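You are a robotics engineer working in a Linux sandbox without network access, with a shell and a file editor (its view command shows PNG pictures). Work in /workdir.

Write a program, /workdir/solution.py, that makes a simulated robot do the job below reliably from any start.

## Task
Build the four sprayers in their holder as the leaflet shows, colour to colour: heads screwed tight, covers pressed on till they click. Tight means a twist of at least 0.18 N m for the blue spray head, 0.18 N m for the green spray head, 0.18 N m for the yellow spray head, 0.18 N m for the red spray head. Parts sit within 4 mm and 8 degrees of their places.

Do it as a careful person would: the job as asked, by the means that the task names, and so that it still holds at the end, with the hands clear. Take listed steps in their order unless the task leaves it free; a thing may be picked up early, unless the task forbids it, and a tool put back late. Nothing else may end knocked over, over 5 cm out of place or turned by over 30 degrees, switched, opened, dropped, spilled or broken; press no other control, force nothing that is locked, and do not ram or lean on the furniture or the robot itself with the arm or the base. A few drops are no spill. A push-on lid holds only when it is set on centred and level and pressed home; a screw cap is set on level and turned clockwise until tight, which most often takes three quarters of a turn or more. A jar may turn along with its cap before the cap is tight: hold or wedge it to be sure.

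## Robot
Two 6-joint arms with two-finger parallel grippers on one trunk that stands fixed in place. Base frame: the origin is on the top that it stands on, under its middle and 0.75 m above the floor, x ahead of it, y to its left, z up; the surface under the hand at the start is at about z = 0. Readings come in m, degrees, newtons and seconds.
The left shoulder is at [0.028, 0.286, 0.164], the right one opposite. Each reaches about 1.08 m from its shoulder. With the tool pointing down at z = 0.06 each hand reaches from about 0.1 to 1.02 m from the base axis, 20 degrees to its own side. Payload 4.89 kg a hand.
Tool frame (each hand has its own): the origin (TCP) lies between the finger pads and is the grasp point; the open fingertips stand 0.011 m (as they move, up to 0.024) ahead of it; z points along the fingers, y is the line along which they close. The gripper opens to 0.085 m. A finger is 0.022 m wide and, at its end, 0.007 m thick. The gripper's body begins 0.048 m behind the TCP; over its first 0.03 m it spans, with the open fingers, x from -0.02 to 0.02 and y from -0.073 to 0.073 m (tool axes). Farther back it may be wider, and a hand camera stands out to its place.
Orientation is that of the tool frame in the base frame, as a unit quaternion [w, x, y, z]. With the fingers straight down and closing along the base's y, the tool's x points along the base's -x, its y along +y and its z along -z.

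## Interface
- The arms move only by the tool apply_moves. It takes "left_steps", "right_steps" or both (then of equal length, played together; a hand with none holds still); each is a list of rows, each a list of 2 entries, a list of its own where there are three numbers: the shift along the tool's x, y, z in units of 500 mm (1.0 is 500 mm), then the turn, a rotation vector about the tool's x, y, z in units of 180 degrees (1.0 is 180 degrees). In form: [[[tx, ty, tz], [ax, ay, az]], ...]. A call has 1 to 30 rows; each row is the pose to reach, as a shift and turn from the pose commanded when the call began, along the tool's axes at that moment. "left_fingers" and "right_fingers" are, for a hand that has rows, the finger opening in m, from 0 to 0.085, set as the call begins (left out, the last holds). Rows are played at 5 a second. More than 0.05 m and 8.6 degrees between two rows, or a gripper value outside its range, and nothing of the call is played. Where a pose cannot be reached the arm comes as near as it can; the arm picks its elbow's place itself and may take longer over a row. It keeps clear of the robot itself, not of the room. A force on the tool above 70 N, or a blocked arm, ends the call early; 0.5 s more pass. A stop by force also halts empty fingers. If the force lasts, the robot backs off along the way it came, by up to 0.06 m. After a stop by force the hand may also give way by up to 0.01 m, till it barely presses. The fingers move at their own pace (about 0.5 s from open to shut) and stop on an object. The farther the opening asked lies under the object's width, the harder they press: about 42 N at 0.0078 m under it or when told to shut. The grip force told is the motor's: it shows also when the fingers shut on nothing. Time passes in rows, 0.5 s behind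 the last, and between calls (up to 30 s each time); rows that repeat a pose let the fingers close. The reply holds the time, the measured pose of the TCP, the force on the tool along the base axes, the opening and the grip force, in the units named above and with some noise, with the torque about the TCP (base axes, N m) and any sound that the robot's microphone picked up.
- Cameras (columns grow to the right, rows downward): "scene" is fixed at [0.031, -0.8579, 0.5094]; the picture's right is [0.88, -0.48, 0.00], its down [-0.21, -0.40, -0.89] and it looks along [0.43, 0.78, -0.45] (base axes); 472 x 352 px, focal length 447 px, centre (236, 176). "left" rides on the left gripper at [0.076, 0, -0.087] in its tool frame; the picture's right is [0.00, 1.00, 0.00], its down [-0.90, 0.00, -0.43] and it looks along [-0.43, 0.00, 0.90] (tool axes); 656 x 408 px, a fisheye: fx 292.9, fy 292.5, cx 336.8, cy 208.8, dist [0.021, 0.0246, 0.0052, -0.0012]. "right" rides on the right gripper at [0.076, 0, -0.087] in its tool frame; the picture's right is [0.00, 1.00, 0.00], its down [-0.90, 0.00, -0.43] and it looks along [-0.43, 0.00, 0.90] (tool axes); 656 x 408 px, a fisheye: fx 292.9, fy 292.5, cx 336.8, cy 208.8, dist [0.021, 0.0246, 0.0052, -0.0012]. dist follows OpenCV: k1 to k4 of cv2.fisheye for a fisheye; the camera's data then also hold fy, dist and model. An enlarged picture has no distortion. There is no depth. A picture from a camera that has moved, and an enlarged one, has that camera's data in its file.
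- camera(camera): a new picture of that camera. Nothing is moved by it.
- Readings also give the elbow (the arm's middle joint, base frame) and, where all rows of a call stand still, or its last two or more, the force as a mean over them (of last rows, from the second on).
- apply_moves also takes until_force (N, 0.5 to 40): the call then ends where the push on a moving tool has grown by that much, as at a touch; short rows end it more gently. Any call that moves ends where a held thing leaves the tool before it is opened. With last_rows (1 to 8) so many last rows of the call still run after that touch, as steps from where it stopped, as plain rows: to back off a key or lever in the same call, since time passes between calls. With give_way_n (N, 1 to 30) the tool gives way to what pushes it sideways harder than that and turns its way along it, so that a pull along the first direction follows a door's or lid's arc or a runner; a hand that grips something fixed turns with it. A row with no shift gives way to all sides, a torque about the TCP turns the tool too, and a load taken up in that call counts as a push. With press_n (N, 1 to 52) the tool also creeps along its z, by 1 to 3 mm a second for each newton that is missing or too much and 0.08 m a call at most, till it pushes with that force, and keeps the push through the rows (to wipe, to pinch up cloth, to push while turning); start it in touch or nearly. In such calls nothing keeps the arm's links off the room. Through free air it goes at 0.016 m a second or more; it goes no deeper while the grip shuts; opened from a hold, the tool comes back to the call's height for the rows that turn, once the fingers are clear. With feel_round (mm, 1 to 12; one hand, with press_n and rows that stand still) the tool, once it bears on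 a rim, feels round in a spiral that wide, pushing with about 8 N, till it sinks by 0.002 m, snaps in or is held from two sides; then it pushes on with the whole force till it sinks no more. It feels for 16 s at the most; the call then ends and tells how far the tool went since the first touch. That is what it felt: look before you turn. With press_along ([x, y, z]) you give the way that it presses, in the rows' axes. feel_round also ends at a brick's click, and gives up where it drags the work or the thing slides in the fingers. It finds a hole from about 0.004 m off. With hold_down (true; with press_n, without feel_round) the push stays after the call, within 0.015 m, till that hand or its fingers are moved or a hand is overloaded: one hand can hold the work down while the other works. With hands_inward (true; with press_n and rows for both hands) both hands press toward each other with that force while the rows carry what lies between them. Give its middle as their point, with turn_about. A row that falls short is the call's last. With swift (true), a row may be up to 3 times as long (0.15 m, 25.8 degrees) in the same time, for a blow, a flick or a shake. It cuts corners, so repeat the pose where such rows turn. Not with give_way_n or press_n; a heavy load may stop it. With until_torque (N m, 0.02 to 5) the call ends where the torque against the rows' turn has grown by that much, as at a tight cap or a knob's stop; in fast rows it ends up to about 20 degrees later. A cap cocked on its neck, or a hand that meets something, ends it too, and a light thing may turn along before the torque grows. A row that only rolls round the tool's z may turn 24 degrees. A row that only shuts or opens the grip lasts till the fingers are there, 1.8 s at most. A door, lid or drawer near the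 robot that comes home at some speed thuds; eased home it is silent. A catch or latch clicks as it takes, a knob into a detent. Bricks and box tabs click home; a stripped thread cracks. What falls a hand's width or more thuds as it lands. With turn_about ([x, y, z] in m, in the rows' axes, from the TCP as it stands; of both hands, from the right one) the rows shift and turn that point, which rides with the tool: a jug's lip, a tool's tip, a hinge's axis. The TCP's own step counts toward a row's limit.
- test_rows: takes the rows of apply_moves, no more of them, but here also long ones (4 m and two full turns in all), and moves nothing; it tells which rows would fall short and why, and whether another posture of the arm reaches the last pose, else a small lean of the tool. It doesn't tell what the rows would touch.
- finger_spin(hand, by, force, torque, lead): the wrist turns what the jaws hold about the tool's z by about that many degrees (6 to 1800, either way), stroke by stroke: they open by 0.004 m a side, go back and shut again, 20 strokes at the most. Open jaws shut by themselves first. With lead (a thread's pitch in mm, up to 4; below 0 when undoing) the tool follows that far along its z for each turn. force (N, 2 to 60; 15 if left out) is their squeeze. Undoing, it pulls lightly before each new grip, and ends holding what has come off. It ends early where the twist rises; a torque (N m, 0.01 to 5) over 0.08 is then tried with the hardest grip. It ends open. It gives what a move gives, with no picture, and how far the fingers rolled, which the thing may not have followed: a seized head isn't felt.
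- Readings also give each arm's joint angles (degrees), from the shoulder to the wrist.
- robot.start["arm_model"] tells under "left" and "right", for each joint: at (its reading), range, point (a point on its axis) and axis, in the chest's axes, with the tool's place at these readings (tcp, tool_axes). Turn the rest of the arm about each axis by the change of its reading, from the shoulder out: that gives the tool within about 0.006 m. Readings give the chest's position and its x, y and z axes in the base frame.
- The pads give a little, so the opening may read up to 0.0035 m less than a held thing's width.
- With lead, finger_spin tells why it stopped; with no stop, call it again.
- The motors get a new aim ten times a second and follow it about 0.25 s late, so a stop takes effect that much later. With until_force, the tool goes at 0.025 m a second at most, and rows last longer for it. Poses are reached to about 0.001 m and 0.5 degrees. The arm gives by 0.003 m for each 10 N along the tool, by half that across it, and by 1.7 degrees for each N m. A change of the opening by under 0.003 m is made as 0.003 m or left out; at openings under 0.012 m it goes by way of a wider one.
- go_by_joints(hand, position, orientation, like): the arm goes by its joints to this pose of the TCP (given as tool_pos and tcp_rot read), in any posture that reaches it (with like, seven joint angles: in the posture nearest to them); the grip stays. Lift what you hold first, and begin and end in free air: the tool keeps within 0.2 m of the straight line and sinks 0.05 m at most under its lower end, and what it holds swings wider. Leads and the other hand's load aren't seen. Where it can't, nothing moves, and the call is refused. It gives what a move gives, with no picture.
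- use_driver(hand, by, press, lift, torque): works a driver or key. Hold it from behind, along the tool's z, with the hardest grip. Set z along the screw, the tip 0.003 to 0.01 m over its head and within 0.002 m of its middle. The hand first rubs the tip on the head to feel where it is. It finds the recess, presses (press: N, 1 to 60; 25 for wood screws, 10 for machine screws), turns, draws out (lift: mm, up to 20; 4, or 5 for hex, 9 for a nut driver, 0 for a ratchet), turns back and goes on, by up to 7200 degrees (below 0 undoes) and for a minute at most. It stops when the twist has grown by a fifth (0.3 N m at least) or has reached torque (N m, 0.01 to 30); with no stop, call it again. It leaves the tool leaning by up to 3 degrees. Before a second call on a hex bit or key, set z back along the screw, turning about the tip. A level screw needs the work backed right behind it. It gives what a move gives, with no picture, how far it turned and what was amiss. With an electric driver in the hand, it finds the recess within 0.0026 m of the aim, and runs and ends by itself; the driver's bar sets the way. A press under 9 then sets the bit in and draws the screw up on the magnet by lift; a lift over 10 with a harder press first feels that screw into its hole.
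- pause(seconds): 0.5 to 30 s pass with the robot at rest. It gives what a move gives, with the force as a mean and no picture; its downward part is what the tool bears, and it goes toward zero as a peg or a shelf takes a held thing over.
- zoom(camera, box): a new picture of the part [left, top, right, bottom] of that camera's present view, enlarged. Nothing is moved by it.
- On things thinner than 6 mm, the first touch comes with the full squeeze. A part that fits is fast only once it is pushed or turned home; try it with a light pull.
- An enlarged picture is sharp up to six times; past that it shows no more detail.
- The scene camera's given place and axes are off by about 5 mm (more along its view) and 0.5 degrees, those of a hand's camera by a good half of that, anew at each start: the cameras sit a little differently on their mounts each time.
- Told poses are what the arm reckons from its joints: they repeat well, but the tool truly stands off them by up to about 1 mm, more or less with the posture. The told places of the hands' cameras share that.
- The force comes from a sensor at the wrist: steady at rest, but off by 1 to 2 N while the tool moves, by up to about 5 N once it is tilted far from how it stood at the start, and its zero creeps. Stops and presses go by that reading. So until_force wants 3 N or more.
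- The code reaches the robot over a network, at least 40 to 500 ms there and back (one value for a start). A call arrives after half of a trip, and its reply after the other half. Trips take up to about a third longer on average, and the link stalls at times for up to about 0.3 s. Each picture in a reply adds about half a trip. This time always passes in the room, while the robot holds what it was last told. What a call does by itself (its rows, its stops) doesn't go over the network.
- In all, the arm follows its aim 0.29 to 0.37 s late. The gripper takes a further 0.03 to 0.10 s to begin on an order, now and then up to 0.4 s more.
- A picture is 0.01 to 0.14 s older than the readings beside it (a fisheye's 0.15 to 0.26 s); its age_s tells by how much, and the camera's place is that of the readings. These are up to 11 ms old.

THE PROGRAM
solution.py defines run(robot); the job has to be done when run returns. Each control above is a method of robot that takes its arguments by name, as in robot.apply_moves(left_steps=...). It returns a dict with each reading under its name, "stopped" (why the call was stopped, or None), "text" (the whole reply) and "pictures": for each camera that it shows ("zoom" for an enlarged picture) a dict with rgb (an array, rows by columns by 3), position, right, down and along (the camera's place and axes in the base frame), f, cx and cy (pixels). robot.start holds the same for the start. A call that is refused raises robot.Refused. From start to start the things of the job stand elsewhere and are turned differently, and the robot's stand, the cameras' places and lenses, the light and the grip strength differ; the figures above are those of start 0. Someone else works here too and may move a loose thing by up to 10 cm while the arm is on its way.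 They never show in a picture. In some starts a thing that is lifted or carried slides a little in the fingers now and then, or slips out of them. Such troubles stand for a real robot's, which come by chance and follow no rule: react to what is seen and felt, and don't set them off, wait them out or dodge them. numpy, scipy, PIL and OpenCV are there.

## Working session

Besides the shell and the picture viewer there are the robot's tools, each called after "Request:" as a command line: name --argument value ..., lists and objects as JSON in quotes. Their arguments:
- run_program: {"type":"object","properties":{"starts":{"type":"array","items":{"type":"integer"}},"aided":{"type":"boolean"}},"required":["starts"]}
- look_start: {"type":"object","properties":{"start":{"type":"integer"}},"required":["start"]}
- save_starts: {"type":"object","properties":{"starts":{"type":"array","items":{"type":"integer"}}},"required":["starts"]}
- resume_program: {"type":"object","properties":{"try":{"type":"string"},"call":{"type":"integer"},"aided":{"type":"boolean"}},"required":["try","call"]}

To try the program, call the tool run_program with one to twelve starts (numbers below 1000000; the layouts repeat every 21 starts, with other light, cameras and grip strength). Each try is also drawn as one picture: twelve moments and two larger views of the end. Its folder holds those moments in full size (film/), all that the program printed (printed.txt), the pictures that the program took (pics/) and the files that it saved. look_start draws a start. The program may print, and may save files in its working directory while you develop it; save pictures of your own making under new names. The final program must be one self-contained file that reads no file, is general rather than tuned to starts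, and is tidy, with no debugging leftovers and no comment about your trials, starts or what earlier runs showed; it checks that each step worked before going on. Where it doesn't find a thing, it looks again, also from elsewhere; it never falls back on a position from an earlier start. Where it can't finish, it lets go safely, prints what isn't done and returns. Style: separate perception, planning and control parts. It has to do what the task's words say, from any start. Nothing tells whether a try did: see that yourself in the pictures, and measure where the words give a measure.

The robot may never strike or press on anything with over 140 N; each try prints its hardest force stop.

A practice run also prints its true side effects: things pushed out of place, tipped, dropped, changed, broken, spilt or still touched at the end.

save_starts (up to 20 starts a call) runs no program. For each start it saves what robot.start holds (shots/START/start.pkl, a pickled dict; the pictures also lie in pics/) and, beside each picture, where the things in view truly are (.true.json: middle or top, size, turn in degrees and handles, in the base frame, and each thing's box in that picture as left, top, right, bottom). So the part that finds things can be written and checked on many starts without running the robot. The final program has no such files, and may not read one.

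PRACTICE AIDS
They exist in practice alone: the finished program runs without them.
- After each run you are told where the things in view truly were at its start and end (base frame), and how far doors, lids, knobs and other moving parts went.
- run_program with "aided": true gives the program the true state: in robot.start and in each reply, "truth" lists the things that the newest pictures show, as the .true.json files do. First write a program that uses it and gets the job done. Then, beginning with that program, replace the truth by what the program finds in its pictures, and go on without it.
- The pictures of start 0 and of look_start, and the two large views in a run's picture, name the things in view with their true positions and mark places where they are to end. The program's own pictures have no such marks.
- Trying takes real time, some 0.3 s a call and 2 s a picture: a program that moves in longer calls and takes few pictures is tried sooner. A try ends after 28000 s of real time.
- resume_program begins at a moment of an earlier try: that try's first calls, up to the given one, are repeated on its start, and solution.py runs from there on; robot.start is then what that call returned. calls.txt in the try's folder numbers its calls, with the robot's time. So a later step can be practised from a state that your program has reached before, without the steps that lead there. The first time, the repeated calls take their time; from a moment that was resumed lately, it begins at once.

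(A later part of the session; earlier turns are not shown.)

```bash
cd /workdir && cat src/f_world.py
```

```text
def paint(canvas, view, shape, pose, tone, corner=(0, 0), scale=1.0):
    """Draws where a shape shows a tone (or any); the canvas begins at a corner of the view and has its own scale."""
    eye = carry(inverse(pose), view.pose[:3, 3])

    def polygon(points):
        return cv2.convexHull((((view.project(carry(pose, points)) - corner + 0.5) * scale - 0.5) * 16).astype(np.float32))

    def fill(outline, value):
        if outline is not None:
            cv2.fillConvexPoly(canvas, np.clip(outline, -1e5, 1e5).astype(np.int32), value, shift=4)

    for solid in sorted(shape.opaque, key=lambda solid: -np.linalg.norm(solid.centre - eye)):
        corners = solid.hull.corners
        fill(polygon(corners), int(tone in (None, solid.tone) or (solid.tone == OWN and tone in COLOURS)))
        if solid.sleeve and abs(eye[2] - solid.centre[2]) > solid.half[2]:
            fill(polygon(corners[(corners[:, 2] > solid.centre[2]) == (eye[2] > solid.centre[2])]), 0)
        if solid.hole is not None:
            upper = solid.hole.corners[:, 2] > solid.centre[2]
            fill(cv2.intersectConvexConvex(polygon(solid.hole.corners[upper]), polygon(solid.hole.corners[~upper]))[1], 0)
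    return canvas


def disc(radius):
    return cv2.getStructuringElement(cv2.MORPH_ELLIPSE, (2 * int(radius) + 1,) * 2)


def marked_point(kind):
    """The middle of the solids by which a kind is seen."""
    corners = np.concatenate([solid.hull.corners for solid in kind.shape.solids if solid.tone in kind.tones])
    return (corners.min(0) + corners.max(0)) / 2


def guesses(thing, view, pixel, count=3):
    """The rest poses in which a thing best explains the patch at a pixel, each with its score."""
    kind, tone, mark = thing.kind, thing.tones[0], marked_point(thing.kind)
    point = view.on_level(pixel, 0.03)
    size = max(np.linalg.norm(solid.hull.corners - mark, axis=1).max() for solid in kind.shape.solids if solid.tone in kind.tones)
    radius = np.linalg.norm(view.project(point + size * unit(np.cross(X, point - view.pose[:3, 3]))) - pixel)
    scale, half, slack = min(1.0, 26 / radius), 50, 22
    corner = pixel - (half + slack) / scale
    warp = np.c_[np.eye(2) * scale, (0.5 - corner) * scale - 0.5]
    seen = membership(tone, view.strength(tone)) * view.open
    seen = cv2.warpAffine(cv2.GaussianBlur(seen, (0, 0), 0.4 / scale), warp, (2 * (half + slack),) * 2)
    reach = int(min(slack, 0.8 * radius * scale))
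    seen = seen[slack - reach:len(seen) - slack + reach, slack - reach:len(seen) - slack + reach]
    scored = []
    for rank, down in enumerate(kind.rests):
        period = (kind.period or 1) if abs(down[2]) > 0.99 else 180 if kind in (BOTTLE, COVER) else 360
        for yaw in np.arange(0, period, 12):
            pose = resting(kind.shape, down, yaw, 0.008 if kind is TUBE and rank == 0 else 0.0)
            height = carry(pose, mark)[2]
            placed = shift(*view.on_level(pixel, height) - carry(pose, mark)) @ pose
            inside = paint(np.zeros((2 * half,) * 2, np.uint8), view, kind.shape, placed, tone, corner + slack / scale, scale)
            if inside.sum() < 6:
                continue
            rim = cv2.dilate(inside, disc(3)) - inside
            scores = cv2.matchTemplate(seen, (inside / inside.sum() - rim / rim.sum()).astype(np.float32), cv2.TM_CCORR)
            _, score, _, place = cv2.minMaxLoc(scores)
            moved = view.on_level(pixel + (np.array(place) - reach) / scale, height) - carry(pose, mark)
            scored.append((score - 0.02 * bool(rank), shift(*moved) @ pose))
    best = []
    for score, pose in sorted(scored, key=lambda entry: -entry[0]):
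        if len(best) < count and score > 0.3 and all(misfit(kind, pose, other)[1] > 30 for _, other in best):
            best.append((score, pose))
    return best


def nearest_twin(kind, pose, reference):
    """The pose, out of those in which a kind looks the same, that is nearest to a reference."""
    if kind in (RING, COVER) and pose[:3, 2] @ reference[:3, 2] < 0:
        pose = pose @ shift(z=2 * kind.shape.centre[2]) @ turn(X, 180)
    offset = heading(inverse(pose) @ reference)
    return pose @ turn(Z, offset - (wrapped(offset, kind.period) if kind.period else 0))


def misfit(kind, pose, reference):
    """Distance and angle between two poses of a kind."""
    mark = shift(*marked_point(kind))
    return separation(nearest_twin(kind, pose, reference) @ mark, reference @ mark)


def share(result):
    return result.agreed.sum() / max(result.expected.sum(), 1)


def support(result):
    """How well the pictures bear a fit out: about one for each view that agrees fully."""
    shares = result.agreed / (result.expected + 12)
    return float(np.maximum(2 * shares - 1, -0.35)[result.expected > 25].sum())


def shown_area(thing, pose, view, others):
    """How many pixels of a view show a thing's tone when it is at a pose."""
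    eye, mark = view.pose[:3, 3], carry(pose, marked_point(thing.kind))
    if not view.faces(mark):
        return 0
    canvas = np.zeros(view.open[::2, ::2].shape, np.uint8)
    pixels = 2 * np.argwhere(paint(canvas, view, thing.kind.shape, pose, thing.tones[0], scale=0.5) & view.open[::2, ::2])
    if not len(pixels):
        return 0
    points = eye + view.rays(pixels[::len(pixels) // 30 + 1, ::-1]) * (np.linalg.norm(mark - eye) - 0.01)
    hidden = np.zeros(len(points), bool)
    for other in in_line(thing, pose, view, others):
        hidden |= other.kind.shape.blocks(carry(inverse(other.pose), eye), carry(inverse(other.pose), points))
    return 4 * len(pixels) * (1 - hidden.mean()) ** 2


def best_views(thing, pose, views, others, count=5):
    """The views that show most of a thing at a pose."""
    areas = np.array([shown_area(thing, pose, view, others) for view in views])
    return [views[k] for k in np.argsort(-areas)[:count] if areas[k] > 40]


def level_under(point, things):
    """The height of the plate that a point is over, or of the table."""
    for thing in things:
        if thing.kind in (RACK, STAND):
            plate = thing.kind.shape.solids[0]
            if np.all(np.abs(carry(inverse(thing.pose), point) - plate.centre)[:2] < plate.half[:2]):
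                return 2 * plate.half[2]
    return 0.0


def nozzle_first(pose, views):
    """A head's colour looks nearly the same from both ends; this is the pose that has the white nozzle right."""
    plate, nozzle = HEAD.shape.solids[2], HEAD.shape.solids[-1]
    poses = pose, pose @ shift(2 * plate.centre[0]) @ turn(Z, 180)
    whiteness = np.zeros(2)
    for view in views:
        pixels = view.project(np.array([carry(p, nozzle.centre + 0.5 * (nozzle.hull.corners - nozzle.centre)) for p in poses]))
        if view.shows(pixels).all():
            whiteness += np.sort(view.sample(WHITE, pixels))[:, -12:].mean(1)
    return poses[whiteness.argmax()]


def settle(thing, pose, views, others, reaches=(7, 3.5, 1.5)):
    """Fits a thing that lies about: flat on the table or on a plate, unless leaning fits clearly better."""
    kind = thing.kind
    pivot = shift(*carry(pose, marked_point(kind)))
    pose = fit(thing, pose, views, others, pivot, leeway((10, 10, 2), (0.01, 0.01, 15)), reaches[:-1]).pose
    if kind is HEAD:
        pose = nozzle_first(pose, views)
    level = level_under(pose[:3, 3], others) if kind.pinches else 0.0
    lowered = shift(z=level - carry(pose, kind.shape.corners)[:, 2].min()) @ pose
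    flat = fit(thing, lowered, views, others, pivot, leeway((10, 10, 0.01), (0.01, 0.01, 15)), reaches[-2:])
    if 0.25 < share(flat) < 0.92 and kind.pinches and len(views) > 1:
        leaning = fit(thing, pose, views, others, pivot, leeway((10, 10, 6), (10, 10, 15)), (6, *reaches[-2:]))
        if share(leaning) > share(flat) + 0.08 and carry(leaning.pose, kind.shape.corners)[:, 2].min() > -3 * MM:
            return leaning
    return flat


def closeness(thing, pose, view):
    """How exactly a thing's outline at a pose lies on the borders in a view, from 0 to 1."""
    outlines = outlines_of(thing, pose, [view], (), 1.5 * MM)
    return np.concatenate([[0], *(o.found * tukey(o.errors(pose), 0.7 * MM + 1 / o.scale) for o in outlines)]).mean()


def fit_in_hand(part, tool, view):
    """The pose of a held part: where it was taken if the picture bears that out, else where it has slid to."""
    pivot = tool @ shift(z=0.018)
    kept = fit(part, part.pose, [view], (), pivot, leeway((1.5, 0.7, 0.3), (0.01, 0.3, 0.5)), (4, 2, 1.2, 0.8))
    if part.kind is TUBE or kept.expected.sum() < 20:
        return kept.pose
    slid = fit(part, part.pose, [view], (), pivot, leeway((2, 0.7, 4), (0.01, 5, 0.5)), (9, 6, 3, 1.5, 0.8))
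    best = slid if closeness(part, slid.pose, view) > closeness(part, kept.pose, view) + 0.05 else kept
    return best.pose if share(best) > 0.35 else None


class World:
    """What is known of the things on the table."""

    def __init__(self, fixtures=()):
        self.fixtures = fixtures
        self.holder, self.rack, self.stand, self.leaflet = map(Thing, (HOLDER, RACK, STAND, LEAFLET))
        self.parts = [Thing(kind, "" if kind is TUBE else colour) for kind in STEPS for colour in COLOURS]
        self.wall = 0.53   # no part of an arm may go farther to the left

    @property
    def known(self):
        return [thing for thing in (self.holder, self.rack, self.stand, self.leaflet, *self.parts) if thing.pose is not None]

    @property
    def loose(self):
        return [part for part in self.parts if part.pose is not None and not part.fitted]

    @property
    def missing(self):
        return [thing for thing in (self.stand, self.rack, *self.parts) if thing.pose is None]

    def fitted(self, kind, colour):
        """The part of a kind that is on the sprayer of a colour, or None."""
        return next((part for part in self.parts if part.kind is kind and part.colour == colour and part.fitted), None)

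    def seat(self, kind, colour):
        """The pose in which a part of a kind ends on the sprayer of a colour."""
        if kind is COVER:
            return self.fitted(HEAD, colour).pose @ shift(4.05 * MM, 0, COVER.seat - HEAD.seat)
        return self.holder.pose @ shift((COLOURS.index(colour) - 1.5) * POCKET_PITCH, 0, kind.seat)

    def find_on_seat(self, part, views):
        """Looks whether a part that went missing over its seat is in it or is caught on it."""
        kind = part.kind
        for colour in COLOURS if kind is TUBE else [part.colour]:
            if self.fitted(kind, colour) or (kind is COVER and not self.fitted(HEAD, colour)):
                continue
            seat = self.seat(kind, colour)
            if np.linalg.norm((seat - part.last_pose)[:2, 3]) > 0.03:
                continue
            finds = []
            for height in kind.bears, kind.entry:
                pose = shift(*seat[:3, 3] + height * Z) @ turn(Z, heading(part.last_pose))
                pivot, showing = shift(*carry(pose, marked_point(kind))), best_views(part, pose, views, self.known)
                finds.append(fit(part, pose, showing, self.known, pivot, leeway((3, 3, 2), (3, 3, 5)), (6, 3, 1.5)))
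            best = max(finds, key=support)
            if support(best) > 0.5 and share(best) > 0.6:
                home = not kind.bears and misfit(kind, best.pose, seat)[0] < 4 * MM
                part.pose, part.fitted, part.colour = nearest_twin(kind, seat, best.pose) if home else best.pose, home, colour

    def unexplained(self, view, tone):
        """Patches of a tone over the table that no known thing accounts for."""
        covered = np.zeros(view.open.shape, np.uint8)
        for thing in self.known:
            drawn = None if thing.kind is LEAFLET or tone == GREY or (thing.kind, tone) == (HOLDER, BLACK) else tone
            if drawn in (None, *thing.tones) and view.faces(thing.centre):
                covered |= paint(np.zeros_like(covered), view, thing.kind.shape, thing.pose, drawn)
        mask = cv2.morphologyEx(view.mask(tone).astype(np.uint8), cv2.MORPH_CLOSE, disc(1)) > cv2.dilate(covered, disc(3))
        found = []
        for pixel, area in patches(mask, core=view.strength(tone) > np.interp(0.85, (0, 1), TONE_RAMPS[tone])):
            point = view.on_level(pixel, 0.14 if tone == BLACK else 0.02)
            sight = point - view.pose[:3, 3]
            size = area * (sight @ view.pose[:3, 2]) ** 3 / np.linalg.norm(sight) / view.focal.prod()
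            least, most = {GREY: (4000, 40000), BLACK: (120, 900)}.get(tone, (120, 5000))
            if -0.12 < point[0] < 0.76 and -0.72 < point[1] < self.wall + 0.03 and least < size / MM ** 2 < most:
                found.append((pixel, point, size))
        return found

    def detect(self, views, wanted):
        """Looks for the wanted things among the unexplained patches and notes where they are."""
        for tone in (GREY, *COLOURS, BLACK) * 2:
            tried, finds = [], []
            while missing := {thing.kind: thing for thing in wanted if thing.pose is None and thing.tones[0] == tone}:
                seeds = [(size / np.linalg.norm(point - view.pose[:3, 3]) ** 2, view, pixel) for view in views
                         for pixel, point, size in self.unexplained(view, tone)
                         if not any(view is old and np.linalg.norm(pixel - place) < 8 for old, place in tried)]
                sure = False
                for _, view, pixel in sorted(seeds, key=lambda seed: -seed[0])[:40 - len(tried)]:
                    tried.append((view, pixel))
                    find = self._explain(missing.values(), view, pixel, views)
                    finds += [find] if find else []
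                    if sure := bool(find) and support(find[1]) > 1.2 and share(find[1]) > 0.8:
                        break
                finds = [(kind, result) for kind, result in finds if kind in missing and self._vacant(kind, result.pose)]
                if not finds:
                    break
                kind, result = finds[-1] if sure else max(finds, key=lambda find: support(find[1]))
                missing[kind].pose = result.pose

    def _explain(self, things, seed_view, pixel, views):
        """The kind and fit that best explain a patch, or None."""
        ranked = sorted(((score, thing, pose) for thing in things for score, pose in guesses(thing, seed_view, pixel)),
                        key=lambda entry: -entry[0])
        finds = []
        for score, thing, pose in ranked[:5]:
            if score > ranked[0][0] - 0.2:
                result = settle(thing, pose, best_views(thing, pose, views, self.known), self.known)
                if support(result) > 0.6 and share(result) > 0.6 and (result.agreed > 15).sum() >= 2:
                    finds.append((thing.kind, result))
                    if share(result) > 0.93:
                        break
        return max(finds, key=lambda find: share(find[1]), default=None)

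    def _vacant(self, kind, pose):
        mark = carry(pose, marked_point(kind))
        return all(np.linalg.norm(carry(thing.pose, marked_point(thing.kind)) - mark) > 0.018
                   for thing in self.parts if thing.pose is not None)

    def refit(self, thing, views, spread=None, reaches=(5, 2.5, 1.2)):
        """Fits a known thing anew. True: it is there; False: it is not; None: the views do not tell."""
        if spread is None:
            leaning = 3 * (min(angle_between(thing.pose[:3, :3] @ down, -Z) for down in thing.kind.rests[:3]) > 0.5)
            spread = leeway((4, 4, 0.01), (0.01 + leaning, 0.01 + leaning, 5))
        pivot = shift(*carry(thing.pose, marked_point(thing.kind)))
        result = fit(thing, thing.pose, views, self.known, pivot, spread, reaches)
        if result.expected.sum() < 40:
            return None
        if share(result) < 0.5:
            return False
        thing.pose = result.pose
        return True

    def review(self, views, near, radius):
        """Checks the loose parts near a point, and forgets where those are that have gone."""
        for part in sorted(self.loose, key=lambda part: np.linalg.norm(part.centre - near)):
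            if np.linalg.norm((part.centre - near)[:2]) < radius:
                showing = best_views(part, part.pose, views, self.known, 3)
                if showing and self.refit(part, showing) is False:
                    part.forget()

    def find_leaflet(self, views):
        """Finds the leaflet behind the holder by its print."""
        def on_sheet(lines):
            points = np.concatenate([np.linspace((0, -a, z), (0, -b, z), (b - a) // 16) for a, b, z in lines])
            return carry(LEAFLET_LEAN, points * MM)

        ink, paper = on_sheet(LEAFLET_INK), on_sheet(LEAFLET_PAPER)
        best = shift(*self.holder.pose[:3, 3] + 0.18 * X)
        for step, count in ((0.008, 15), (0.002, 3)):
            steps = np.arange(-count, count + 1) * step
            poses = np.array([best @ shift(x, y) @ turn(Z, yaw) for yaw in np.arange(-5, 6) * step * 250
                              for x in steps[np.abs(steps) < 0.06] for y in steps])
            totals, counts = np.zeros((2, 2, len(poses)))
            for view in views:
                if view.shows(view.project(carry(best, paper))).mean() > 0.4:
                    for k, points in enumerate((ink, paper)):
                        pixels = view.project(points @ np.swapaxes(poses[:, :3, :3], 1, 2) + poses[:, None, :3, 3])
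                        shown = view.shows(pixels)
                        totals[k] += (view.sample(PRINT, pixels) * shown).sum(1)
                        counts[k] += shown.sum(1)
            contrast = np.subtract(*totals / (counts + 10))
            best = poses[contrast.argmax()]
        self.leaflet.pose = best if contrast.max() > 0.2 else None

    def find_wall(self, views):
        """Finds the left edge of the table, along which the wall runs."""
        across = self.holder.pose[1, 3] + np.arange(0.42, 0.9, 0.003)
        grid = np.stack(np.meshgrid(np.linspace(0.15, 0.6, 24), across, 0), -1)[:, :, 0]
        grey, counts = np.zeros((2, len(across)))
        for view in views:
            pixels = view.project(grid)
            shown = view.shows(pixels)
            grey += (membership(GREY, view.sample(GREY, pixels)) * shown).sum(1)
            counts += shown.sum(1)
        beyond = (grey > 0.5 * counts) | (counts < 10)
        self.wall = max(self.wall, across[np.argmax(beyond) if beyond.any() else -1] + 0.012)
```

```bash
cd /workdir && cat src/g1_planning.py src/g2_transfer.py
```

```text
# ======================================================================
# Planning
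# ======================================================================

# An obstacle: a box about the origin of its pose, with rounded upright edges, grown by pad.
Box = namedtuple("Box", "pose half corner pad", defaults=(0.0, 0.0))

FAR = 0.04          # gaps wider than this are not told apart
TRAVEL_GAP = 0.025  # kept from everything on the way from place to place
LINK_GAP = 0.012    # kept between the arm's links and everything


def block(x, y, z, pad=0.0, frame=np.eye(4)):
    low, high = np.array([x, y, z], float).T
    return Box(frame @ shift(*(low + high) / 2), (high - low) / 2, 0.0, pad)


def boxes_of(shape, pose):
    return [Box(pose @ shift(*solid.centre), solid.half, solid.corner) for solid in shape.solids]


def boxes_round(spheres, pad=0.0):
    return [Box(shift(*sphere[:3]), np.zeros(3), 0.0, sphere[3] + pad) for sphere in spheres]


MAST = [Box(shift(z=0.05), np.array([0.053, 0.053, 0.05]), 0.053, 0.002),
        block((-0.12, 0.088), (-0.03, 0.03), (0.07, 0.105), 0.004),
        block((-0.02, 0.02), (-0.02, 0.02), (0, 0.9), 0.015, shift(z=0.1) @ turn(Y, -14)),
        block((-0.3, -0.05), (-0.08, 0.08), (0.8, 1.0))]


def room(world):
    """The furniture, and the space that is left alone because it is not looked into."""
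    boxes = [*MAST, *world.fixtures, block((-2, 2), (world.wall, 2), (-1, 2)), block((-2, -0.3), (-2, 2), (-1, 2)),
             block((-2, 2), (-2, -0.72), (-1, 0.38))]
    foot = world.leaflet.pose
    if foot is None:
        return boxes + [block((0.45, 2), (-2, 2), (-1, 0.27))]
    across = (-0.212, 0.212)
    return boxes + [block((0, 0.1), across, (0, 0.312), 0.004, foot @ LEAFLET_LEAN),
                    block((0, 0.2), across, (0, 0.004), 0.002, foot),
                    block((0.2, 2), (-2, 2), (-1, 0.28), 0.0, foot)]


def scenery(world, without=()):
    """Everything that an arm has to keep clear of, but for the other arm and the given things."""
    unsure = [block((-0.03, 0.03), (-0.03, 0.03), (0, 2 * part.kind.shape.radius), frame=shift(*part.centre[:2]))
              for part in world.missing if part.last_pose is not None]
    return room(world) + unsure + [box for thing in world.known if thing.kind is not LEAFLET and thing not in without
                                   for box in boxes_of(thing.kind.shape, thing.pose)]


class Obstacles:
    def __init__(self, boxes):
        poses, self.half, self.corner, self.pad = map(np.array, zip(*boxes))
        self.axes, self.centres = poses[:, :3, :3], poses[:, :3, 3]
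        self.extent = np.einsum("bij,bj->bi", np.abs(self.axes), self.half) + self.pad[:, None] + FAR

    def gap(self, spheres):
        """The least distance from each set of spheres (sets x spheres x 4) to any box, at most FAR."""
        centres, radii = spheres[..., :3], spheres[..., 3:]
        low, high = (centres - radii).min(1)[:, None], (centres + radii).max(1)[:, None]
        sets, box = np.nonzero(np.all((low < self.centres + self.extent) & (high > self.centres - self.extent), -1))
        beyond = np.abs((centres[sets] - self.centres[box, None]) @ self.axes[box]) - self.half[box, None]
        corner = self.corner[box, None]
        level = self._outside(beyond[..., 0] + corner, beyond[..., 1] + corner) - corner
        distance = (self._outside(level, beyond[..., 2]) - radii[sets, :, 0]).min(1) - self.pad[box]
        gaps = np.full(len(spheres), FAR)
        np.minimum.at(gaps, sets, distance)
        return gaps

    @staticmethod
    def _outside(a, b):
        return np.hypot(np.maximum(a, 0), np.maximum(b, 0)) + np.minimum(np.maximum(a, b), 0)


def sphere_gap(a, b):
    """The least distance between two sets of spheres, for each of their leading rows."""
    squares = (a[..., :3] ** 2).sum(-1)[..., None] + (b[..., :3] ** 2).sum(-1)[..., None, :]
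    distance = np.sqrt(np.maximum(squares - 2 * a[..., :3] @ np.swapaxes(b[..., :3], -1, -2), 0))
    return (distance - a[..., 3, None] - b[..., None, :, 3]).min((-1, -2))


@lru_cache(maxsize=None)
def skin(kind):
    """Small spheres that cover a part."""
    points = np.concatenate([np.linspace(*solid.hull.edges[:2], 12).reshape(-1, 3) for solid in kind.shape.solids])
    points = points[np.unique(np.round(points / 0.014), axis=0, return_index=True)[1]]
    return np.c_[points, np.full(len(points), 3 * MM)]


def hand_with(opening, kind=None, held=None):
    """The hand as spheres, with a part that it holds at the given pose in the tool frame."""
    hand = hand_spheres(round(opening, 3))
    return hand if kind is None else np.concatenate([hand, carry_spheres(held, skin(kind))])


class Space:
    """Where one arm can be and go among some obstacles."""

    def __init__(self, linkage, boxes):
        self.linkage, self.obstacles = linkage, Obstacles(boxes)

    def gaps(self, joints, hand, table_pad=0.0):
        """The hand's distance from the nearest thing for each row of joint angles; below zero if a link is too near."""
        upper, fore, wrist = self.linkage.spheres(joints)
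        hand = carry_spheres(self.linkage.pose(joints), hand)
        links = np.min([self.obstacles.gap(part) for part in (upper[:, 3:], fore, wrist)], axis=0)
        links = np.min([links, wrist[..., 2].min(1) - 0.06, sphere_gap(wrist, upper),
                        sphere_gap(hand, np.concatenate([upper, fore], 1))], axis=0) - LINK_GAP
        gaps = np.minimum(self.obstacles.gap(hand), (hand[..., 2] - hand[..., 3]).min(1) - table_pad)
        return np.where(links < 0, np.minimum(links, gaps), gaps)

    def along(self, poses, hand, table_pad=0.0):
        """The least gap along a run of tool poses; minus infinity if the arm cannot follow it."""
        joints = self.linkage.solve(poses)
        if not np.all(np.abs(np.diff(joints, axis=0, prepend=joints[:1])) < 40):
            return -np.inf
        return self.gaps(joints, hand, table_pad).min()

    def reach(self, pose, way, hand, gap=4 * MM):
        """How much of a straight way (base axes) the hand can go from a pose, as the pose where it then is."""
        poses = np.array([shift(*way * share) @ pose for share in np.linspace(0, 1, int(np.linalg.norm(way) / 0.015) + 2)])
        joints = self.linkage.solve(poses)
        free = np.logical_and.accumulate(np.all(np.abs(np.diff(joints, axis=0, prepend=joints[:1])) < 15, axis=1))
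        gaps = self.gaps(joints[free], hand)
        return poses[max(np.logical_and.accumulate(gaps >= min(gap, gaps[:1].sum() - MM)).sum() - 1, 0)]

    def route(self, start, goal, hand):
        """Joint angles to pass through in straight lines from start to goal, or None."""
        ends = np.array([start, goal])
        points, allowed = self.linkage.pose(ends)[:, :3, 3], self.gaps(ends, hand) - 2 * MM

        def free(joints):
            away = np.linalg.norm(self.linkage.pose(joints)[:, None, :3, 3] - points, axis=2)
            needed = np.minimum((allowed + 0.2 * np.maximum(away - 0.02, 0)).min(1), TRAVEL_GAP)
            return self.gaps(joints, hand) >= needed

        def passable(a, b):
            return free(np.linspace(a, b, int(np.abs(a - b).max() / 1.5) + 2)).all()

        if passable(start, goal):
            return [start, goal]
        nodes = self._waypoints(ends)
        nodes = np.concatenate([ends, nodes[free(nodes)]])
        cost = np.linalg.norm((nodes[:, None] - nodes) * [1, 1.5, 1, 0.4, 0.4, 0.2], axis=2) + 15
        known = set()
        for _ in range(400):
            previous = dijkstra(cost, indices=1, return_predecessors=True)[1]
            if previous[0] < 0:
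                break
            path = [0]
            while path[-1] != 1:
                path.append(previous[path[-1]])
            for a, b in zip(path, path[1:]):
                if (a, b) not in known and not passable(nodes[a], nodes[b]):
                    cost[a, b] = cost[b, a] = 0
                    break
                known.add((a, b))
            else:
                return list(nodes[path])
        return None

    def _waypoints(self, ends):
        """Postures worth passing through: above both ends, and with the fingers down over the table."""
        poses = [shift(z=rise) @ pose for pose in self.linkage.pose(ends) for rise in (0.05, 0.12, 0.22)]
        poses += [pointing_down(x, y, z) for x in (0.2, 0.33, 0.46) for y in np.linspace(-0.45, 0.45, 7) for z in (0.3, 0.45)]
        nodes = self.linkage.solve(poses)
        nodes[6:, 5] = ends[:, 5].mean()
        return nodes[np.isfinite(nodes[:, 0])]


def tool_path(linkage, corners):
    """Tool poses, each within one row of the last, along straight lines through joint space."""
    poses = []
    for a, b in zip(corners, corners[1:]):
        fine = linkage.pose(np.linspace(a, b, 41))
        steps = np.array([separation(p, q) for p, q in zip(fine, fine[1:])]) / [0.04, 7.5]
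        rows = np.r_[0, np.cumsum(np.maximum(steps.max(1), np.abs(a - b).max() / 40 / 10) + 1e-6)]
        shares = np.interp(np.linspace(0, rows[-1], int(rows[-1]) + 2)[1:], rows, np.linspace(0, 1, 41))
        poses += [*linkage.pose(a + shares[:, None] * (b - a)), fine[-1]]
    return poses


# Postures in which an arm can wait out of the other one's way.
RESTS = np.array([[pan, lift, bend, lift + bend, 90, 0] for pan in range(-90, 151, 15)
                  for lift, bend in ((0, 85), (-20, 85), (-30, 115), (-5, 50))], float)


Grip = namedtuple("Grip", "tool width cost")   # tool: the TCP's pose in the part's axes
Pick = namedtuple("Pick", "cost opening")
Transfer = namedtuple("Transfer", "cost linkage part grip opening goal release")

LEAST_GAP = 1.2 * MM
LIFT = 0.065


@lru_cache(maxsize=None)
def grips(kind):
    """All the ways in which the hand fits round a part."""
    found = []
    for pinch in kind.pinches:
        width = pinch.width * MM
        upright = shift(*np.multiply(pinch.point, MM)) @ pointing_down(0, 0, 0, np.degrees(np.arctan2(-pinch.axis[0], pinch.axis[1])))
        for spin, tilt, (rank, depth) in itertools.product(range(0, 360, 180 if kind.period else 15), range(-170, 181, 10),
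                                                           enumerate(pinch.depths)):
            tool = upright @ turn(Z, spin) @ turn(Y, tilt) @ shift(z=depth * MM - fingertip(width))
            found.append(Grip(tool, width, pinch.cost + 0.7 * rank + abs(tilt) / 18))
    part = Obstacles(boxes_of(kind.shape, np.eye(4)))
    return [grip for grip in found if part.gap(carry_spheres(grip.tool, hand_with(grip.width + 3 * MM))[None])[0] > -0.3 * MM]


def slant_of(poses):
    """How far tool poses lean from straight down."""
    return np.degrees(np.arccos(np.clip(-poses[..., 2, 2], -1, 1)))


def tightness(gap):
    return np.inf if gap < LEAST_GAP else 4 * max(1 - gap / 0.01, 0) ** 1.5


def run_of(pose, way):
    return np.array([shift(*way * share) @ pose for share in (0, 0.1, 0.25, 0.45, 0.7, 1)])


def way_out(part, pose):
    """The way from a grip at a pose up to where the fingertips are clear of the part."""
    across = pose[:3, 1]
    up = unit(Z - across * across[2])
    spheres = carry_spheres(pose, hand_with(0.0))
    depth = (carry(part.pose, part.kind.shape.corners) @ up).max() - (spheres[:, :3] @ up - spheres[:, 3]).min()
    return up * (depth + 0.012)


def widest_opening(space, pose, way, width):
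    """The best opening with which the empty hand comes to a grip or leaves it."""
    choices = [Pick(np.inf, 0.085)]
    for cost, room_ in ((0, 0.02), (0.7, 0.013), (2, 0.007)):
        opening = min(width + room_, 0.085)
        if cost < min(choices).cost:
            choices.append(Pick(cost + tightness(space.along(run_of(pose, way), hand_with(opening), -FAR)), opening))
    return min(choices)


def pick_cost(space, part, grip):
    """What it costs to take a part with a grip, and with which opening."""
    pose, hand = part.pose @ grip.tool, hand_with(grip.width)
    spheres = carry_spheres(pose, hand)
    if (spheres[:, 2] - spheres[:, 3]).min() < 1.5 * MM:
        return Pick(np.inf, 0.085)
    coming = widest_opening(space, pose, way_out(part, pose), grip.width)
    if np.isinf(coming.cost):
        return coming
    return Pick(coming.cost + 0.3 * tightness(space.along(run_of(pose, LIFT * Z), hand, -FAR)), coming.opening)


def place_cost(space, pose, width, rise):
    """What it costs to set a part down with the tool at a pose, and how wide the fingers then open."""
    hand = hand_with(width)
    spheres = carry_spheres(pose, hand)
    if (spheres[:, 2] - spheres[:, 3]).min() < 1.5 * MM:
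        return Pick(np.inf, 0.085)
    coming = 0.3 * tightness(space.along(run_of(pose, rise * Z), hand, -FAR))
    if np.isinf(coming):
        return Pick(np.inf, 0.085)
    leaving = widest_opening(space, pose, LIFT * Z, width)
    return Pick(coming + leaving.cost, leaving.opening)


def winding_room(linkage, joints):
    """How far the wrist can still roll clockwise, as seen from above."""
    return linkage.HIGH[5] - 4 - joints[..., 5] * linkage.mirror[1]


def plan_transfer(world, linkages, part, goals, fitting, without=()):
    """The cheapest way to bring a part to one of some goals with one grip, or None."""
    kind, goals, best = part.kind, np.array(goals), None
    usable = [grip for grip in grips(kind) if slant_of(part.pose @ grip.tool) < 62 and abs((part.pose @ grip.tool)[2, 1]) < 0.5]
    if fitting and kind is HEAD:
        usable = [grip for grip in usable if grip.width < 0.03]   # wider fingers would sweep its neighbours as it turns
    if not usable or not len(goals):
        return None
    tools = np.array([grip.tool for grip in usable])
    for linkage in linkages:
        columns = [other.column for other in linkages if other is not linkage]
        space = Space(linkage, scenery(world, (part, *without)) + boxes_round(columns))
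        starts, ends = part.pose @ tools, goals @ tools[:, None]
        first, last = linkage.solve(starts)[:, None], linkage.solve(ends)
        costs = (np.array([grip.cost for grip in usable]) + slant_of(starts) / 25)[:, None] + slant_of(ends) / 25
        costs += np.abs(first[..., 5] - last[..., 5]) / 250 + linkage.strain(first) + linkage.strain(last)
        costs[slant_of(ends) > (kind.slant if fitting else 60) + 2] = np.nan
        if fitting and kind is HEAD:
            costs += np.where(winding_room(linkage, last) < 60, 4, 0)
        picks, places = {}, {}
        for k, goal in zip(*np.unravel_index(np.argsort(costs, None), costs.shape)):
            limit = best.cost if best else np.inf
            if not costs[k, goal] < limit:
                break
            if k not in picks:
                picks[k] = pick_cost(space, part, usable[k])
            if costs[k, goal] + picks[k].cost >= limit:
                continue
            key = (ends[k, goal].round(3) + 0.0).tobytes(), usable[k].width
            if key not in places:
                places[key] = place_cost(space, ends[k, goal], usable[k].width, kind.rise if fitting else LIFT)
            total = costs[k, goal] + picks[k].cost + places[key].cost
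            if total < limit:
                best = Transfer(total, linkage, part, usable[k], picks[k].opening, goals[goal], places[key].opening)
    return best


def probes(kind, tool, rings):
    """Offsets from a seat at which to try a part, likeliest first: it is less sure along the fingers' flats than across."""
    grid = [(i + j / 2, j * np.sqrt(0.75)) for i, j in itertools.product(range(-2 * rings, 2 * rings + 1), repeat=2)]
    grid = sorted(grid, key=lambda point: np.hypot(point[0], 1.4 * point[1]))[:3 * rings * (rings + 1) + 1]
    across = unit(tool[:3, 1] * [1, 1, 0])
    return kind.play * np.array(grid) @ [np.cross(across, Z), across]


def way_in(kind, seat, offset):
    """A part's poses on its way down to a seat and a little beyond, close together where it may touch."""
    heights = [kind.entry + 0.01]
    while heights[-1] > -8 * MM:
        near = min(abs(heights[-1] - level) for level in (kind.entry, kind.bears)) < 6 * MM
        heights.append(heights[-1] - (1.5 if near else 4.5) * MM)
    # A tube that hangs askew is guided by the neck once its tip is in, so the hand comes back to the middle.
    shares = np.minimum(np.divide(heights, kind.entry - 0.02), 1) if kind is TUBE else np.ones(len(heights))
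    return [shift(*offset * share + height * Z) @ seat for height, share in zip(heights, shares)]


def plan_release(world, linkage, part, grip):
    """The way to lay a part that is in the hand on a free spot, or None."""
    space = Space(linkage, scenery(world, (part,)))
    for goals in layouts(part.kind, free_spots(world, part)):
        ends = np.array(goals).reshape(-1, 4, 4) @ grip.tool
        costs = slant_of(ends) / 25 + linkage.strain(linkage.solve(ends))
        for k in np.argsort(costs)[:np.isfinite(costs).sum()]:
            place = place_cost(space, ends[k], grip.width, LIFT)
            if place.cost < 3:
                return Transfer(place.cost, linkage, part, grip, place.opening, goals[k], place.opening)
    return None


def twins(kind, pose):
    """The poses in which a kind looks as it does at the given one."""
    return [pose @ turn(Z, angle) for angle in np.arange(0, 360, kind.period or 15)]


def free_spots(world, part, count=8):
    """Places on the table, best first, that leave room round a part for the hand."""
    grid = np.stack(np.meshgrid(np.arange(0.14, 0.62, 0.02), np.arange(-0.5, 0.5, 0.02)), -1).reshape(-1, 2)
    reach = part.kind.shape.radius if part.kind is not BOTTLE else 0.04
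    columns = balls(np.c_[grid, 0.01 + 0 * grid[:, 0]], np.c_[grid, 0.13 + 0 * grid[:, 0]], 4, reach + 0.015)
    gaps = Obstacles(scenery(world, (part,))).gap(columns)
    scores = np.where(gaps > 0, gaps - 0.06 * np.linalg.norm(grid - [0.3, 0], axis=1), -np.inf)
    spots = []
    while len(spots) < count and np.isfinite(scores.max()):
        spots.append(grid[scores.argmax()])
        scores[np.linalg.norm(grid - spots[-1], axis=1) < 0.1] = -np.inf
    return spots


def layouts(kind, spots):
    """For each way in which a kind can be laid down, upright first, its poses on some spots."""
    return [[shift(*spot) @ resting(kind.shape, down, yaw) for spot in spots for yaw in range(0, 360, 30)]
            for down in kind.rests[kind is TUBE:3]]


def plan_detour(world, linkages, part, seats):
    """The way to lay a part on a free spot from which it can be taken better, or None."""
    rests = layouts(part.kind, free_spots(world, part))
    upright = [] if part.kind is TUBE else rests.pop(0)

    def helps(pose):
        trial = Thing(part.kind, part.colour, pose)
        return any(plan_transfer(world, linkages, trial, goals, goals is seats, (part,)) for goals in (seats, upright))

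    if transfer := plan_transfer(world, linkages, part, upright, False):
        return transfer
    for goals in rests:
        if plan_transfer(world, linkages, part, goals, False):
            if transfer := plan_transfer(world, linkages, part, list(itertools.islice(filter(helps, goals), 6)), False):
                return transfer
    return None


def plan_clearing(world, linkages, part):
    """The way to move aside a loose neighbour that keeps the hand from a part, or None."""
    near = [other for other in world.parts if other is not part and other.pose is not None and not other.fitted
            and np.linalg.norm(other.centre - part.centre) < 0.16]
    for other in sorted(near, key=lambda other: np.linalg.norm(other.centre - part.centre)):
        if plan_transfer(world, linkages, part, [part.pose], fitting=False, without=(other,)):
            for goals in layouts(other.kind, free_spots(world, other)):
                if transfer := plan_transfer(world, linkages, other, goals, False):
                    return transfer
    return None


def plan_vantage(world, linkages, point, eyes):
    """An arm and a posture that give a good view of a point, away from some earlier camera places."""
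    poses = np.array([pointing_down(*point[:2], 0.34, yaw) @ shift(back, side) for yaw in range(0, 360, 30)
                      for back in (-0.1, 0.03, 0.14) for side in (-0.15, 0, 0.15)])
    cameras = poses[:, :3] @ [0.076, 0, -0.087, 1]
    costs = np.abs(np.linalg.norm((cameras - point)[:, :2], axis=1) - 0.12) * 10
    for eye in eyes:
        costs[np.linalg.norm(cameras - eye, axis=1) < 0.14] += 10
    best = np.inf, None, None
    for linkage in linkages:
        joints = linkage.solve(poses)
        valid = np.isfinite(joints[:, 0])
        if valid.any():
            columns = boxes_round(other.column for other in linkages if other is not linkage)
            gaps = Space(linkage, scenery(world) + columns).gaps(joints[valid], hand_with(0.085))
            total = np.where(gaps > TRAVEL_GAP, costs[valid] + linkage.strain(joints[valid]) + np.abs(joints[valid, 5]) / 300
                             + np.linalg.norm(point - linkage.column[:3]), np.inf)
            if total.min() < best[0]:
                best = total.min(), linkage, joints[valid][total.argmin()]
    return best[1:]
```

Request:
run_program --starts '[9,13,0,4]' --aided true

```text
start 9: the program ran to its end; ended at 1383 s after 578 calls; force stops 0; side effects: none; picture: runs/026_start9/film.png
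truly, at the start (base frame, m): blue label bottle middle [0.267, -0.061, 0.073], turned 42.0 degrees; blue neck ring middle [0.258, -0.156, 0.006], turned 124.0 degrees; dip tube middle [0.267, -0.38, 0.083], turned -90.0 degrees; green label bottle middle [0.422, 0.07, 0.073], turned -21.0 degrees; green neck ring middle [0.467, -0.206, 0.006], turned -163.0 degrees; dip tube middle [0.336, -0.38, 0.083], turned -90.0 degrees; yellow label bottle middle [0.431, -0.538, 0.073], turned -96.0 degrees; yellow neck ring middle [0.221, -0.256, 0.006], turned -150.0 degrees; dip tube middle [0.403, -0.38, 0.083], turned -90.0 degrees; red label bottle middle [0.431, -0.05, 0.073], turned -103.0 degrees; red neck ring middle [0.47, -0.445, 0.006], turned 94.0 degrees; dip tube middle [0.472, -0.38, 0.083], turned -90.0 degrees; blue spray head middle [0.394, 0.178, 0.029], turned 86.0 degrees; blue pump cover middle [0.095, 0.177, 0.008], turned 130.0 degrees; green spray head middle [0.295, 0.234, 0.037], turned -56.0 degrees; green pump cover middle [0.38, 0.336, 0.008], turned 110.0 degrees
truly, at the end (base frame, m): blue label bottle middle [0.345, 0.095, 0.079], turned 88.0 degrees; blue neck ring middle [0.345, 0.094, 0.128], turned 167.0 degrees; green label bottle middle [0.345, -0.015, 0.079], turned -92.0 degrees; green neck ring middle [0.344, -0.014, 0.128], turned -129.0 degrees; yellow label bottle middle [0.345, -0.125, 0.079], turned -92.0 degrees; yellow neck ring middle [0.344, -0.124, 0.128], turned -130.0 degrees; dip tube middle [0.345, -0.125, 0.091], turned -66.0 degrees; red label bottle middle [0.345, -0.235, 0.079], turned -92.0 degrees; red neck ring middle [0.344, -0.234, 0.128], turned 47.0 degrees; dip tube middle [0.345, 0.095, 0.091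], turned -39.0 degrees; blue spray head middle [0.342, 0.085, 0.163], turned -104.0 degrees; blue pump cover middle [0.344, 0.091, 0.189], turned 76.0 degrees; green spray head middle [0.341, -0.025, 0.163], turned -111.0 degrees; green pump cover middle [0.344, -0.019, 0.189], turned 69.0 degrees; yellow spray head middle [0.336, -0.119, 0.163], turned 146.0 degrees; yellow pump cover middle [0.342, -0.123, 0.189], turned -35.0 degrees
Setback: the green pump cover is no longer where it was.
All four sprayers are built.
calls 578 cpu 54

start 13: the program ran to its end; ended at 1297 s after 629 calls; force stops 0; side effects: none; picture: runs/026_start13/film.png
truly, at the start (base frame, m): blue label bottle middle [0.405, 0.077, 0.073], turned 17.0 degrees; blue neck ring middle [0.224, 0.013, 0.006], turned -167.0 degrees; dip tube middle [0.217, -0.23, 0.083], turned -90.0 degrees; green label bottle middle [0.275, 0.507, 0.073], turned -178.0 degrees; green neck ring middle [0.048, -0.192, 0.006], turned -70.0 degrees; dip tube middle [0.286, -0.23, 0.083], turned -90.0 degrees; yellow label bottle middle [0.163, -0.096, 0.073], turned 175.0 degrees; yellow neck ring middle [0.101, 0.115, 0.006], turned 67.0 degrees; dip tube middle [0.353, -0.23, 0.083], turned -90.0 degrees; red label bottle middle [0.381, 0.254, 0.073], turned 1.0 degrees; red neck ring middle [0.325, -0.326, 0.006], turned -25.0 degrees; dip tube middle [0.422, -0.23, 0.083], turned -90.0 degrees; blue spray head middle [0.514, 0.366, 0.029], turned -107.0 degrees; blue pump cover middle [0.231, 0.343, 0.008], turned 17.0 degrees; green spray head middle [0.406, 0.172, 0.029], turned -153.0 degrees; green pump cover middle [0.059, 0.228, 0.008], turned -80.0 degrees
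truly, at the end (base frame, m): blue label bottle middle [0.295, 0.245, 0.079], turned 88.0 degrees; blue neck ring middle [0.295, 0.244, 0.128], turned 166.0 degrees; green label bottle middle [0.295, 0.135, 0.079], turned 88.0 degrees; green neck ring middle [0.295, 0.136, 0.128], turned -31.0 degrees; dip tube middle [0.295, 0.135, 0.091], turned -83.0 degrees; yellow label bottle middle [0.295, 0.025, 0.079], turned -92.0 degrees; yellow neck ring middle [0.295, 0.025, 0.128], turned 18.0 degrees; dip tube middle [0.296, 0.245, 0.091], turned -62.0 degrees; red label bottle middle [0.295, -0.085, 0.079], turned -92.0 degrees; red neck ring middle [0.295, -0.083, 0.128], turned -15.0 degrees; dip tube middle [0.295, 0.025, 0.091], turned -109.0 degrees; blue spray head middle [0.285, 0.24, 0.163], turned -152.0 degrees; blue pump cover middle [0.292, 0.243, 0.189], turned 28.0 degrees; green spray head middle [0.299, 0.145, 0.163], turned 69.0 degrees; green pump cover middle [0.296, 0.139, 0.189], turned -111.0 degrees; yellow spray head middle [0.285, 0.021, 0.163], turned -158.0 degrees
Setback: the blue neck ring has slipped.
All four sprayers are built.
calls 629 cpu 46

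start 0: the program ran to its end; ended at 578 s after 225 calls; force stops 0; side effects: sp bottle yellow is still touched; picture: runs/026_start0/film.png
truly, at the start (base frame, m): blue label bottle middle [0.416, -0.16, 0.073], turned 168.0 degrees; blue neck ring middle [0.162, -0.133, 0.006], turned -53.0 degrees; dip tube middle [0.267, -0.38, 0.083], turned -90.0 degrees; green label bottle middle [0.431, 0.121, 0.073], turned 152.0 degrees; green neck ring middle [0.426, -0.293, 0.006], turned -85.0 degrees; dip tube middle [0.336, -0.38, 0.083], turned -90.0 degrees; yellow label bottle middle [0.281, -0.469, 0.073], turned 93.0 degrees; yellow neck ring middle [0.259, -0.099, 0.006], turned 171.0 degrees; dip tube middle [0.403, -0.38, 0.083], turned -90.0 degrees; red label bottle middle [0.419, -0.006, 0.073], turned 142.0 degrees; red neck ring middle [0.272, -0.209, 0.006], turned -50.0 degrees; dip tube middle [0.472, -0.381, 0.083], turned -90.0 degrees; blue spray head middle [0.358, 0.218, 0.037], turned 124.0 degrees; blue pump cover middle [0.637, 0.198, 0.008], turned 100.0 degrees; green pump cover middle [0.217, 0.287, 0.008], turned 97.0 degrees; yellow spray head middle [0.482, 0.314, 0.031], turned -84.0 degrees
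truly, at the end (base frame, m): blue label bottle middle [0.416, -0.16, 0.073], turned 168.0 degrees; blue neck ring middle [0.162, -0.133, 0.006], turned -53.0 degrees; dip tube middle [0.267, -0.38, 0.083], turned -90.0 degrees; green label bottle middle [0.431, 0.121, 0.073], turned 152.0 degrees; green neck ring middle [0.426, -0.293, 0.006], turned -85.0 degrees; dip tube middle [0.336, -0.38, 0.083], turned -90.0 degrees; yellow label bottle middle [0.282, -0.468, 0.175], turned 94.0 degrees; yellow neck ring middle [0.259, -0.099, 0.006], turned 171.0 degrees; dip tube middle [0.403, -0.38, 0.083], turned -90.0 degrees; red label bottle middle [0.346, -0.235, 0.079], turned 90.0 degrees; red neck ring middle [0.272, -0.209, 0.006], turned -50.0 degrees; dip tube middle [0.472, -0.381, 0.083], turned -90.0 degrees; blue spray head middle [0.358, 0.218, 0.037], turned 124.0 degrees; blue pump cover middle [0.637, 0.198, 0.008], turned 100.0 degrees; green spray head middle [0.135, 0.116, 0.029], turned -92.0 degrees; green pump cover middle [0.217, 0.287, 0.008], turned 97.0 degrees
ft arm finds no free way.
While clearing the left hand: the left arm finds no free way.
While clearing the left hand: the left arm finds no free way.
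Setback: the right arm finds no free way.
While clearing the left hand: the left arm finds no free way.
While clearing the left hand: the left arm finds no free way.
While clearing the left hand: the left arm finds no free way.
Setback: the right arm finds no free way.
While clearing the left hand: the left arm finds no free way.
While clearing the left hand: the left arm finds no free way.
While clearing the left hand: the left arm finds no free way.
Setback: the right arm finds no free way.
While clearing the left hand: the left arm finds no free way.
While clearing the left hand: the left arm finds no free way.
While clearing the left hand: the left arm finds no free way.
Setback: the right arm finds no free way.
While clearing the left hand: the left arm finds no free way.
While clearing the left hand: the left arm finds no free way.
While clearing the left hand: the left arm finds no free way.
Setback: the right arm finds no free way.
While clearing the left hand: the left arm finds no free way.
While clearing the left hand: the left arm finds no free way.
While clearing the left hand: the left arm finds no free way.
Setback: the right arm finds no free way.
While clearing the left hand: the left arm finds no free way.
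While clearing the left hand: the left arm finds no free way.
While clearing the left hand: the left arm finds no free way.
Setback: the right arm finds no free way.
While clearing the left hand: the left arm finds no free way.
While clearing the left hand: the left arm finds no free way.
While clearing the left hand: the left arm finds no free way.
Setback: the right arm finds no free way.
While clearing the left hand: the left arm finds no free way.
While clearing the left hand: the left arm finds no free way.
While clearing the left hand: the left arm finds no free way.
While clearing the left hand: the left arm finds no free way.
While clearing the left hand: the left arm finds no free way.
While clearing the left hand: the left arm finds no free way.
Not fitted: blue bottle, green bottle, yellow bottle, blue neck ring, green neck ring, yellow neck ring, red neck ring, blue dip tube, green dip tube, yellow dip tube, red dip tube, blue spray head, green spray head, yellow spray head, red spray head, blue pump cover, green pump cover, yellow pump cover, red pump cover.
calls 225 cpu 230

start 4: the program ran to its end; ended at 986 s after 500 calls; force stops 0; side effects: none; picture: runs/026_start4/film.png
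truly, at the start (base frame, m): blue label bottle middle [0.446, -0.218, 0.073], turned -88.0 degrees; blue neck ring middle [0.099, 0.035, 0.006], turned 131.0 degrees; dip tube middle [0.267, -0.33, 0.083], turned -90.0 degrees; green label bottle middle [0.46, -0.068, 0.073], turned 92.0 degrees; green neck ring middle [0.165, -0.29, 0.006], turned -61.0 degrees; dip tube middle [0.336, -0.33, 0.083], turned -90.0 degrees; yellow label bottle middle [0.352, -0.429, 0.073], turned 77.0 degrees; yellow neck ring middle [0.162, -0.222, 0.006], turned 91.0 degrees; dip tube middle [0.403, -0.33, 0.083], turned -90.0 degrees; red label bottle middle [0.566, -0.299, 0.073], turned 161.0 degrees; red neck ring middle [0.235, -0.061, 0.006], turned -123.0 degrees; dip tube middle [0.472, -0.331, 0.083], turned -90.0 degrees; blue spray head middle [0.531, 0.401, 0.029], turned 12.0 degrees; blue pump cover middle [0.252, 0.051, 0.008], turned 33.0 degrees; green spray head middle [0.185, 0.282, 0.015], turned 99.0 degrees; green pump cover middle [0.435, 0.052, 0.008], turned 88.0 degrees
truly, at the end (base frame, m): blue label bottle middle [0.345, 0.145, 0.079], turned -92.0 degrees; blue neck ring middle [0.346, 0.145, 0.128], turned 121.0 degrees; dip tube middle [0.345, -0.185, 0.091], turned -89.0 degrees; green label bottle middle [0.345, 0.034, 0.079], turned 90.0 degrees; green neck ring middle [0.346, 0.035, 0.128], turned -28.0 degrees; dip tube middle [0.346, 0.145, 0.091], turned -75.0 degrees; yellow label bottle middle [0.345, -0.075, 0.079], turned 88.0 degrees; yellow neck ring middle [0.346, -0.076, 0.128], turned 110.0 degrees; dip tube middle [0.344, 0.035, 0.091], turned -79.0 degrees; red label bottle middle [0.345, -0.185, 0.079], turned 88.0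 degrees; red neck ring middle [0.345, -0.185, 0.128], turned -128.0 degrees; dip tube middle [0.345, -0.075, 0.091], turned -77.0 degrees; blue spray head middle [0.334, 0.143, 0.163], turned -168.0 degrees; blue pump cover middle [0.252, 0.051, 0.008], turned 33.0 degrees; green spray head middle [0.199, 0.158, 0.015], turned 60.0 degrees; green pump cover middle [0.435, 0.052, 0.008], turned 88.0 degrees
Setback: the way to the red bottle is no longer free.
Setback: the right arm finds no free way.
Setback: the right arm finds no free way.
Setback: the right arm finds no free way.
Setback: the right arm finds no free way.
Setback: the right arm finds no free way.
Setback: the right arm finds no free way.
Setback: the right arm finds no free way.
Setback: the right arm finds no free way.
Setback: the right arm finds no free way.
Setback: the right arm finds no free way.
Setback: the right arm finds no free way.
Setback: the right arm finds no free way.
Setback: the right arm finds no free way.
Setback: the right arm finds no free way.
Setback: the right arm finds no free way.
Setback: the right arm finds no free way.
Setback: the right arm finds no free way.
Setback: the right arm finds no free way.
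Setback: the right arm finds no free way.
Setback: the right arm finds no free way.
Setback: the right arm finds no free way.
Setback: the right arm finds no free way.
Setback: the right arm finds no free way.
Setback: the right arm finds no free way.
Setback: the right arm finds no free way.
Setback: the right arm finds no free way.
Setback: the right arm finds no free way.
Setback: the right arm finds no free way.
Setback: the right arm finds no free way.
Setback: the right arm finds no free way.
Setback: the right arm finds no free way.
Setback: the right arm finds no free way.
Setback: the right arm finds no free way.
Setback: the right arm finds no free way.
Setback: the right arm finds no free way.
Setback: the right arm finds no free way.
Setback: the right arm finds no free way.
Setback: the right arm finds no free way.
Not fitted: green spray head, blue pump cover, green pump cover, yellow pump cover, red pump cover.
calls 500 cpu 47
```

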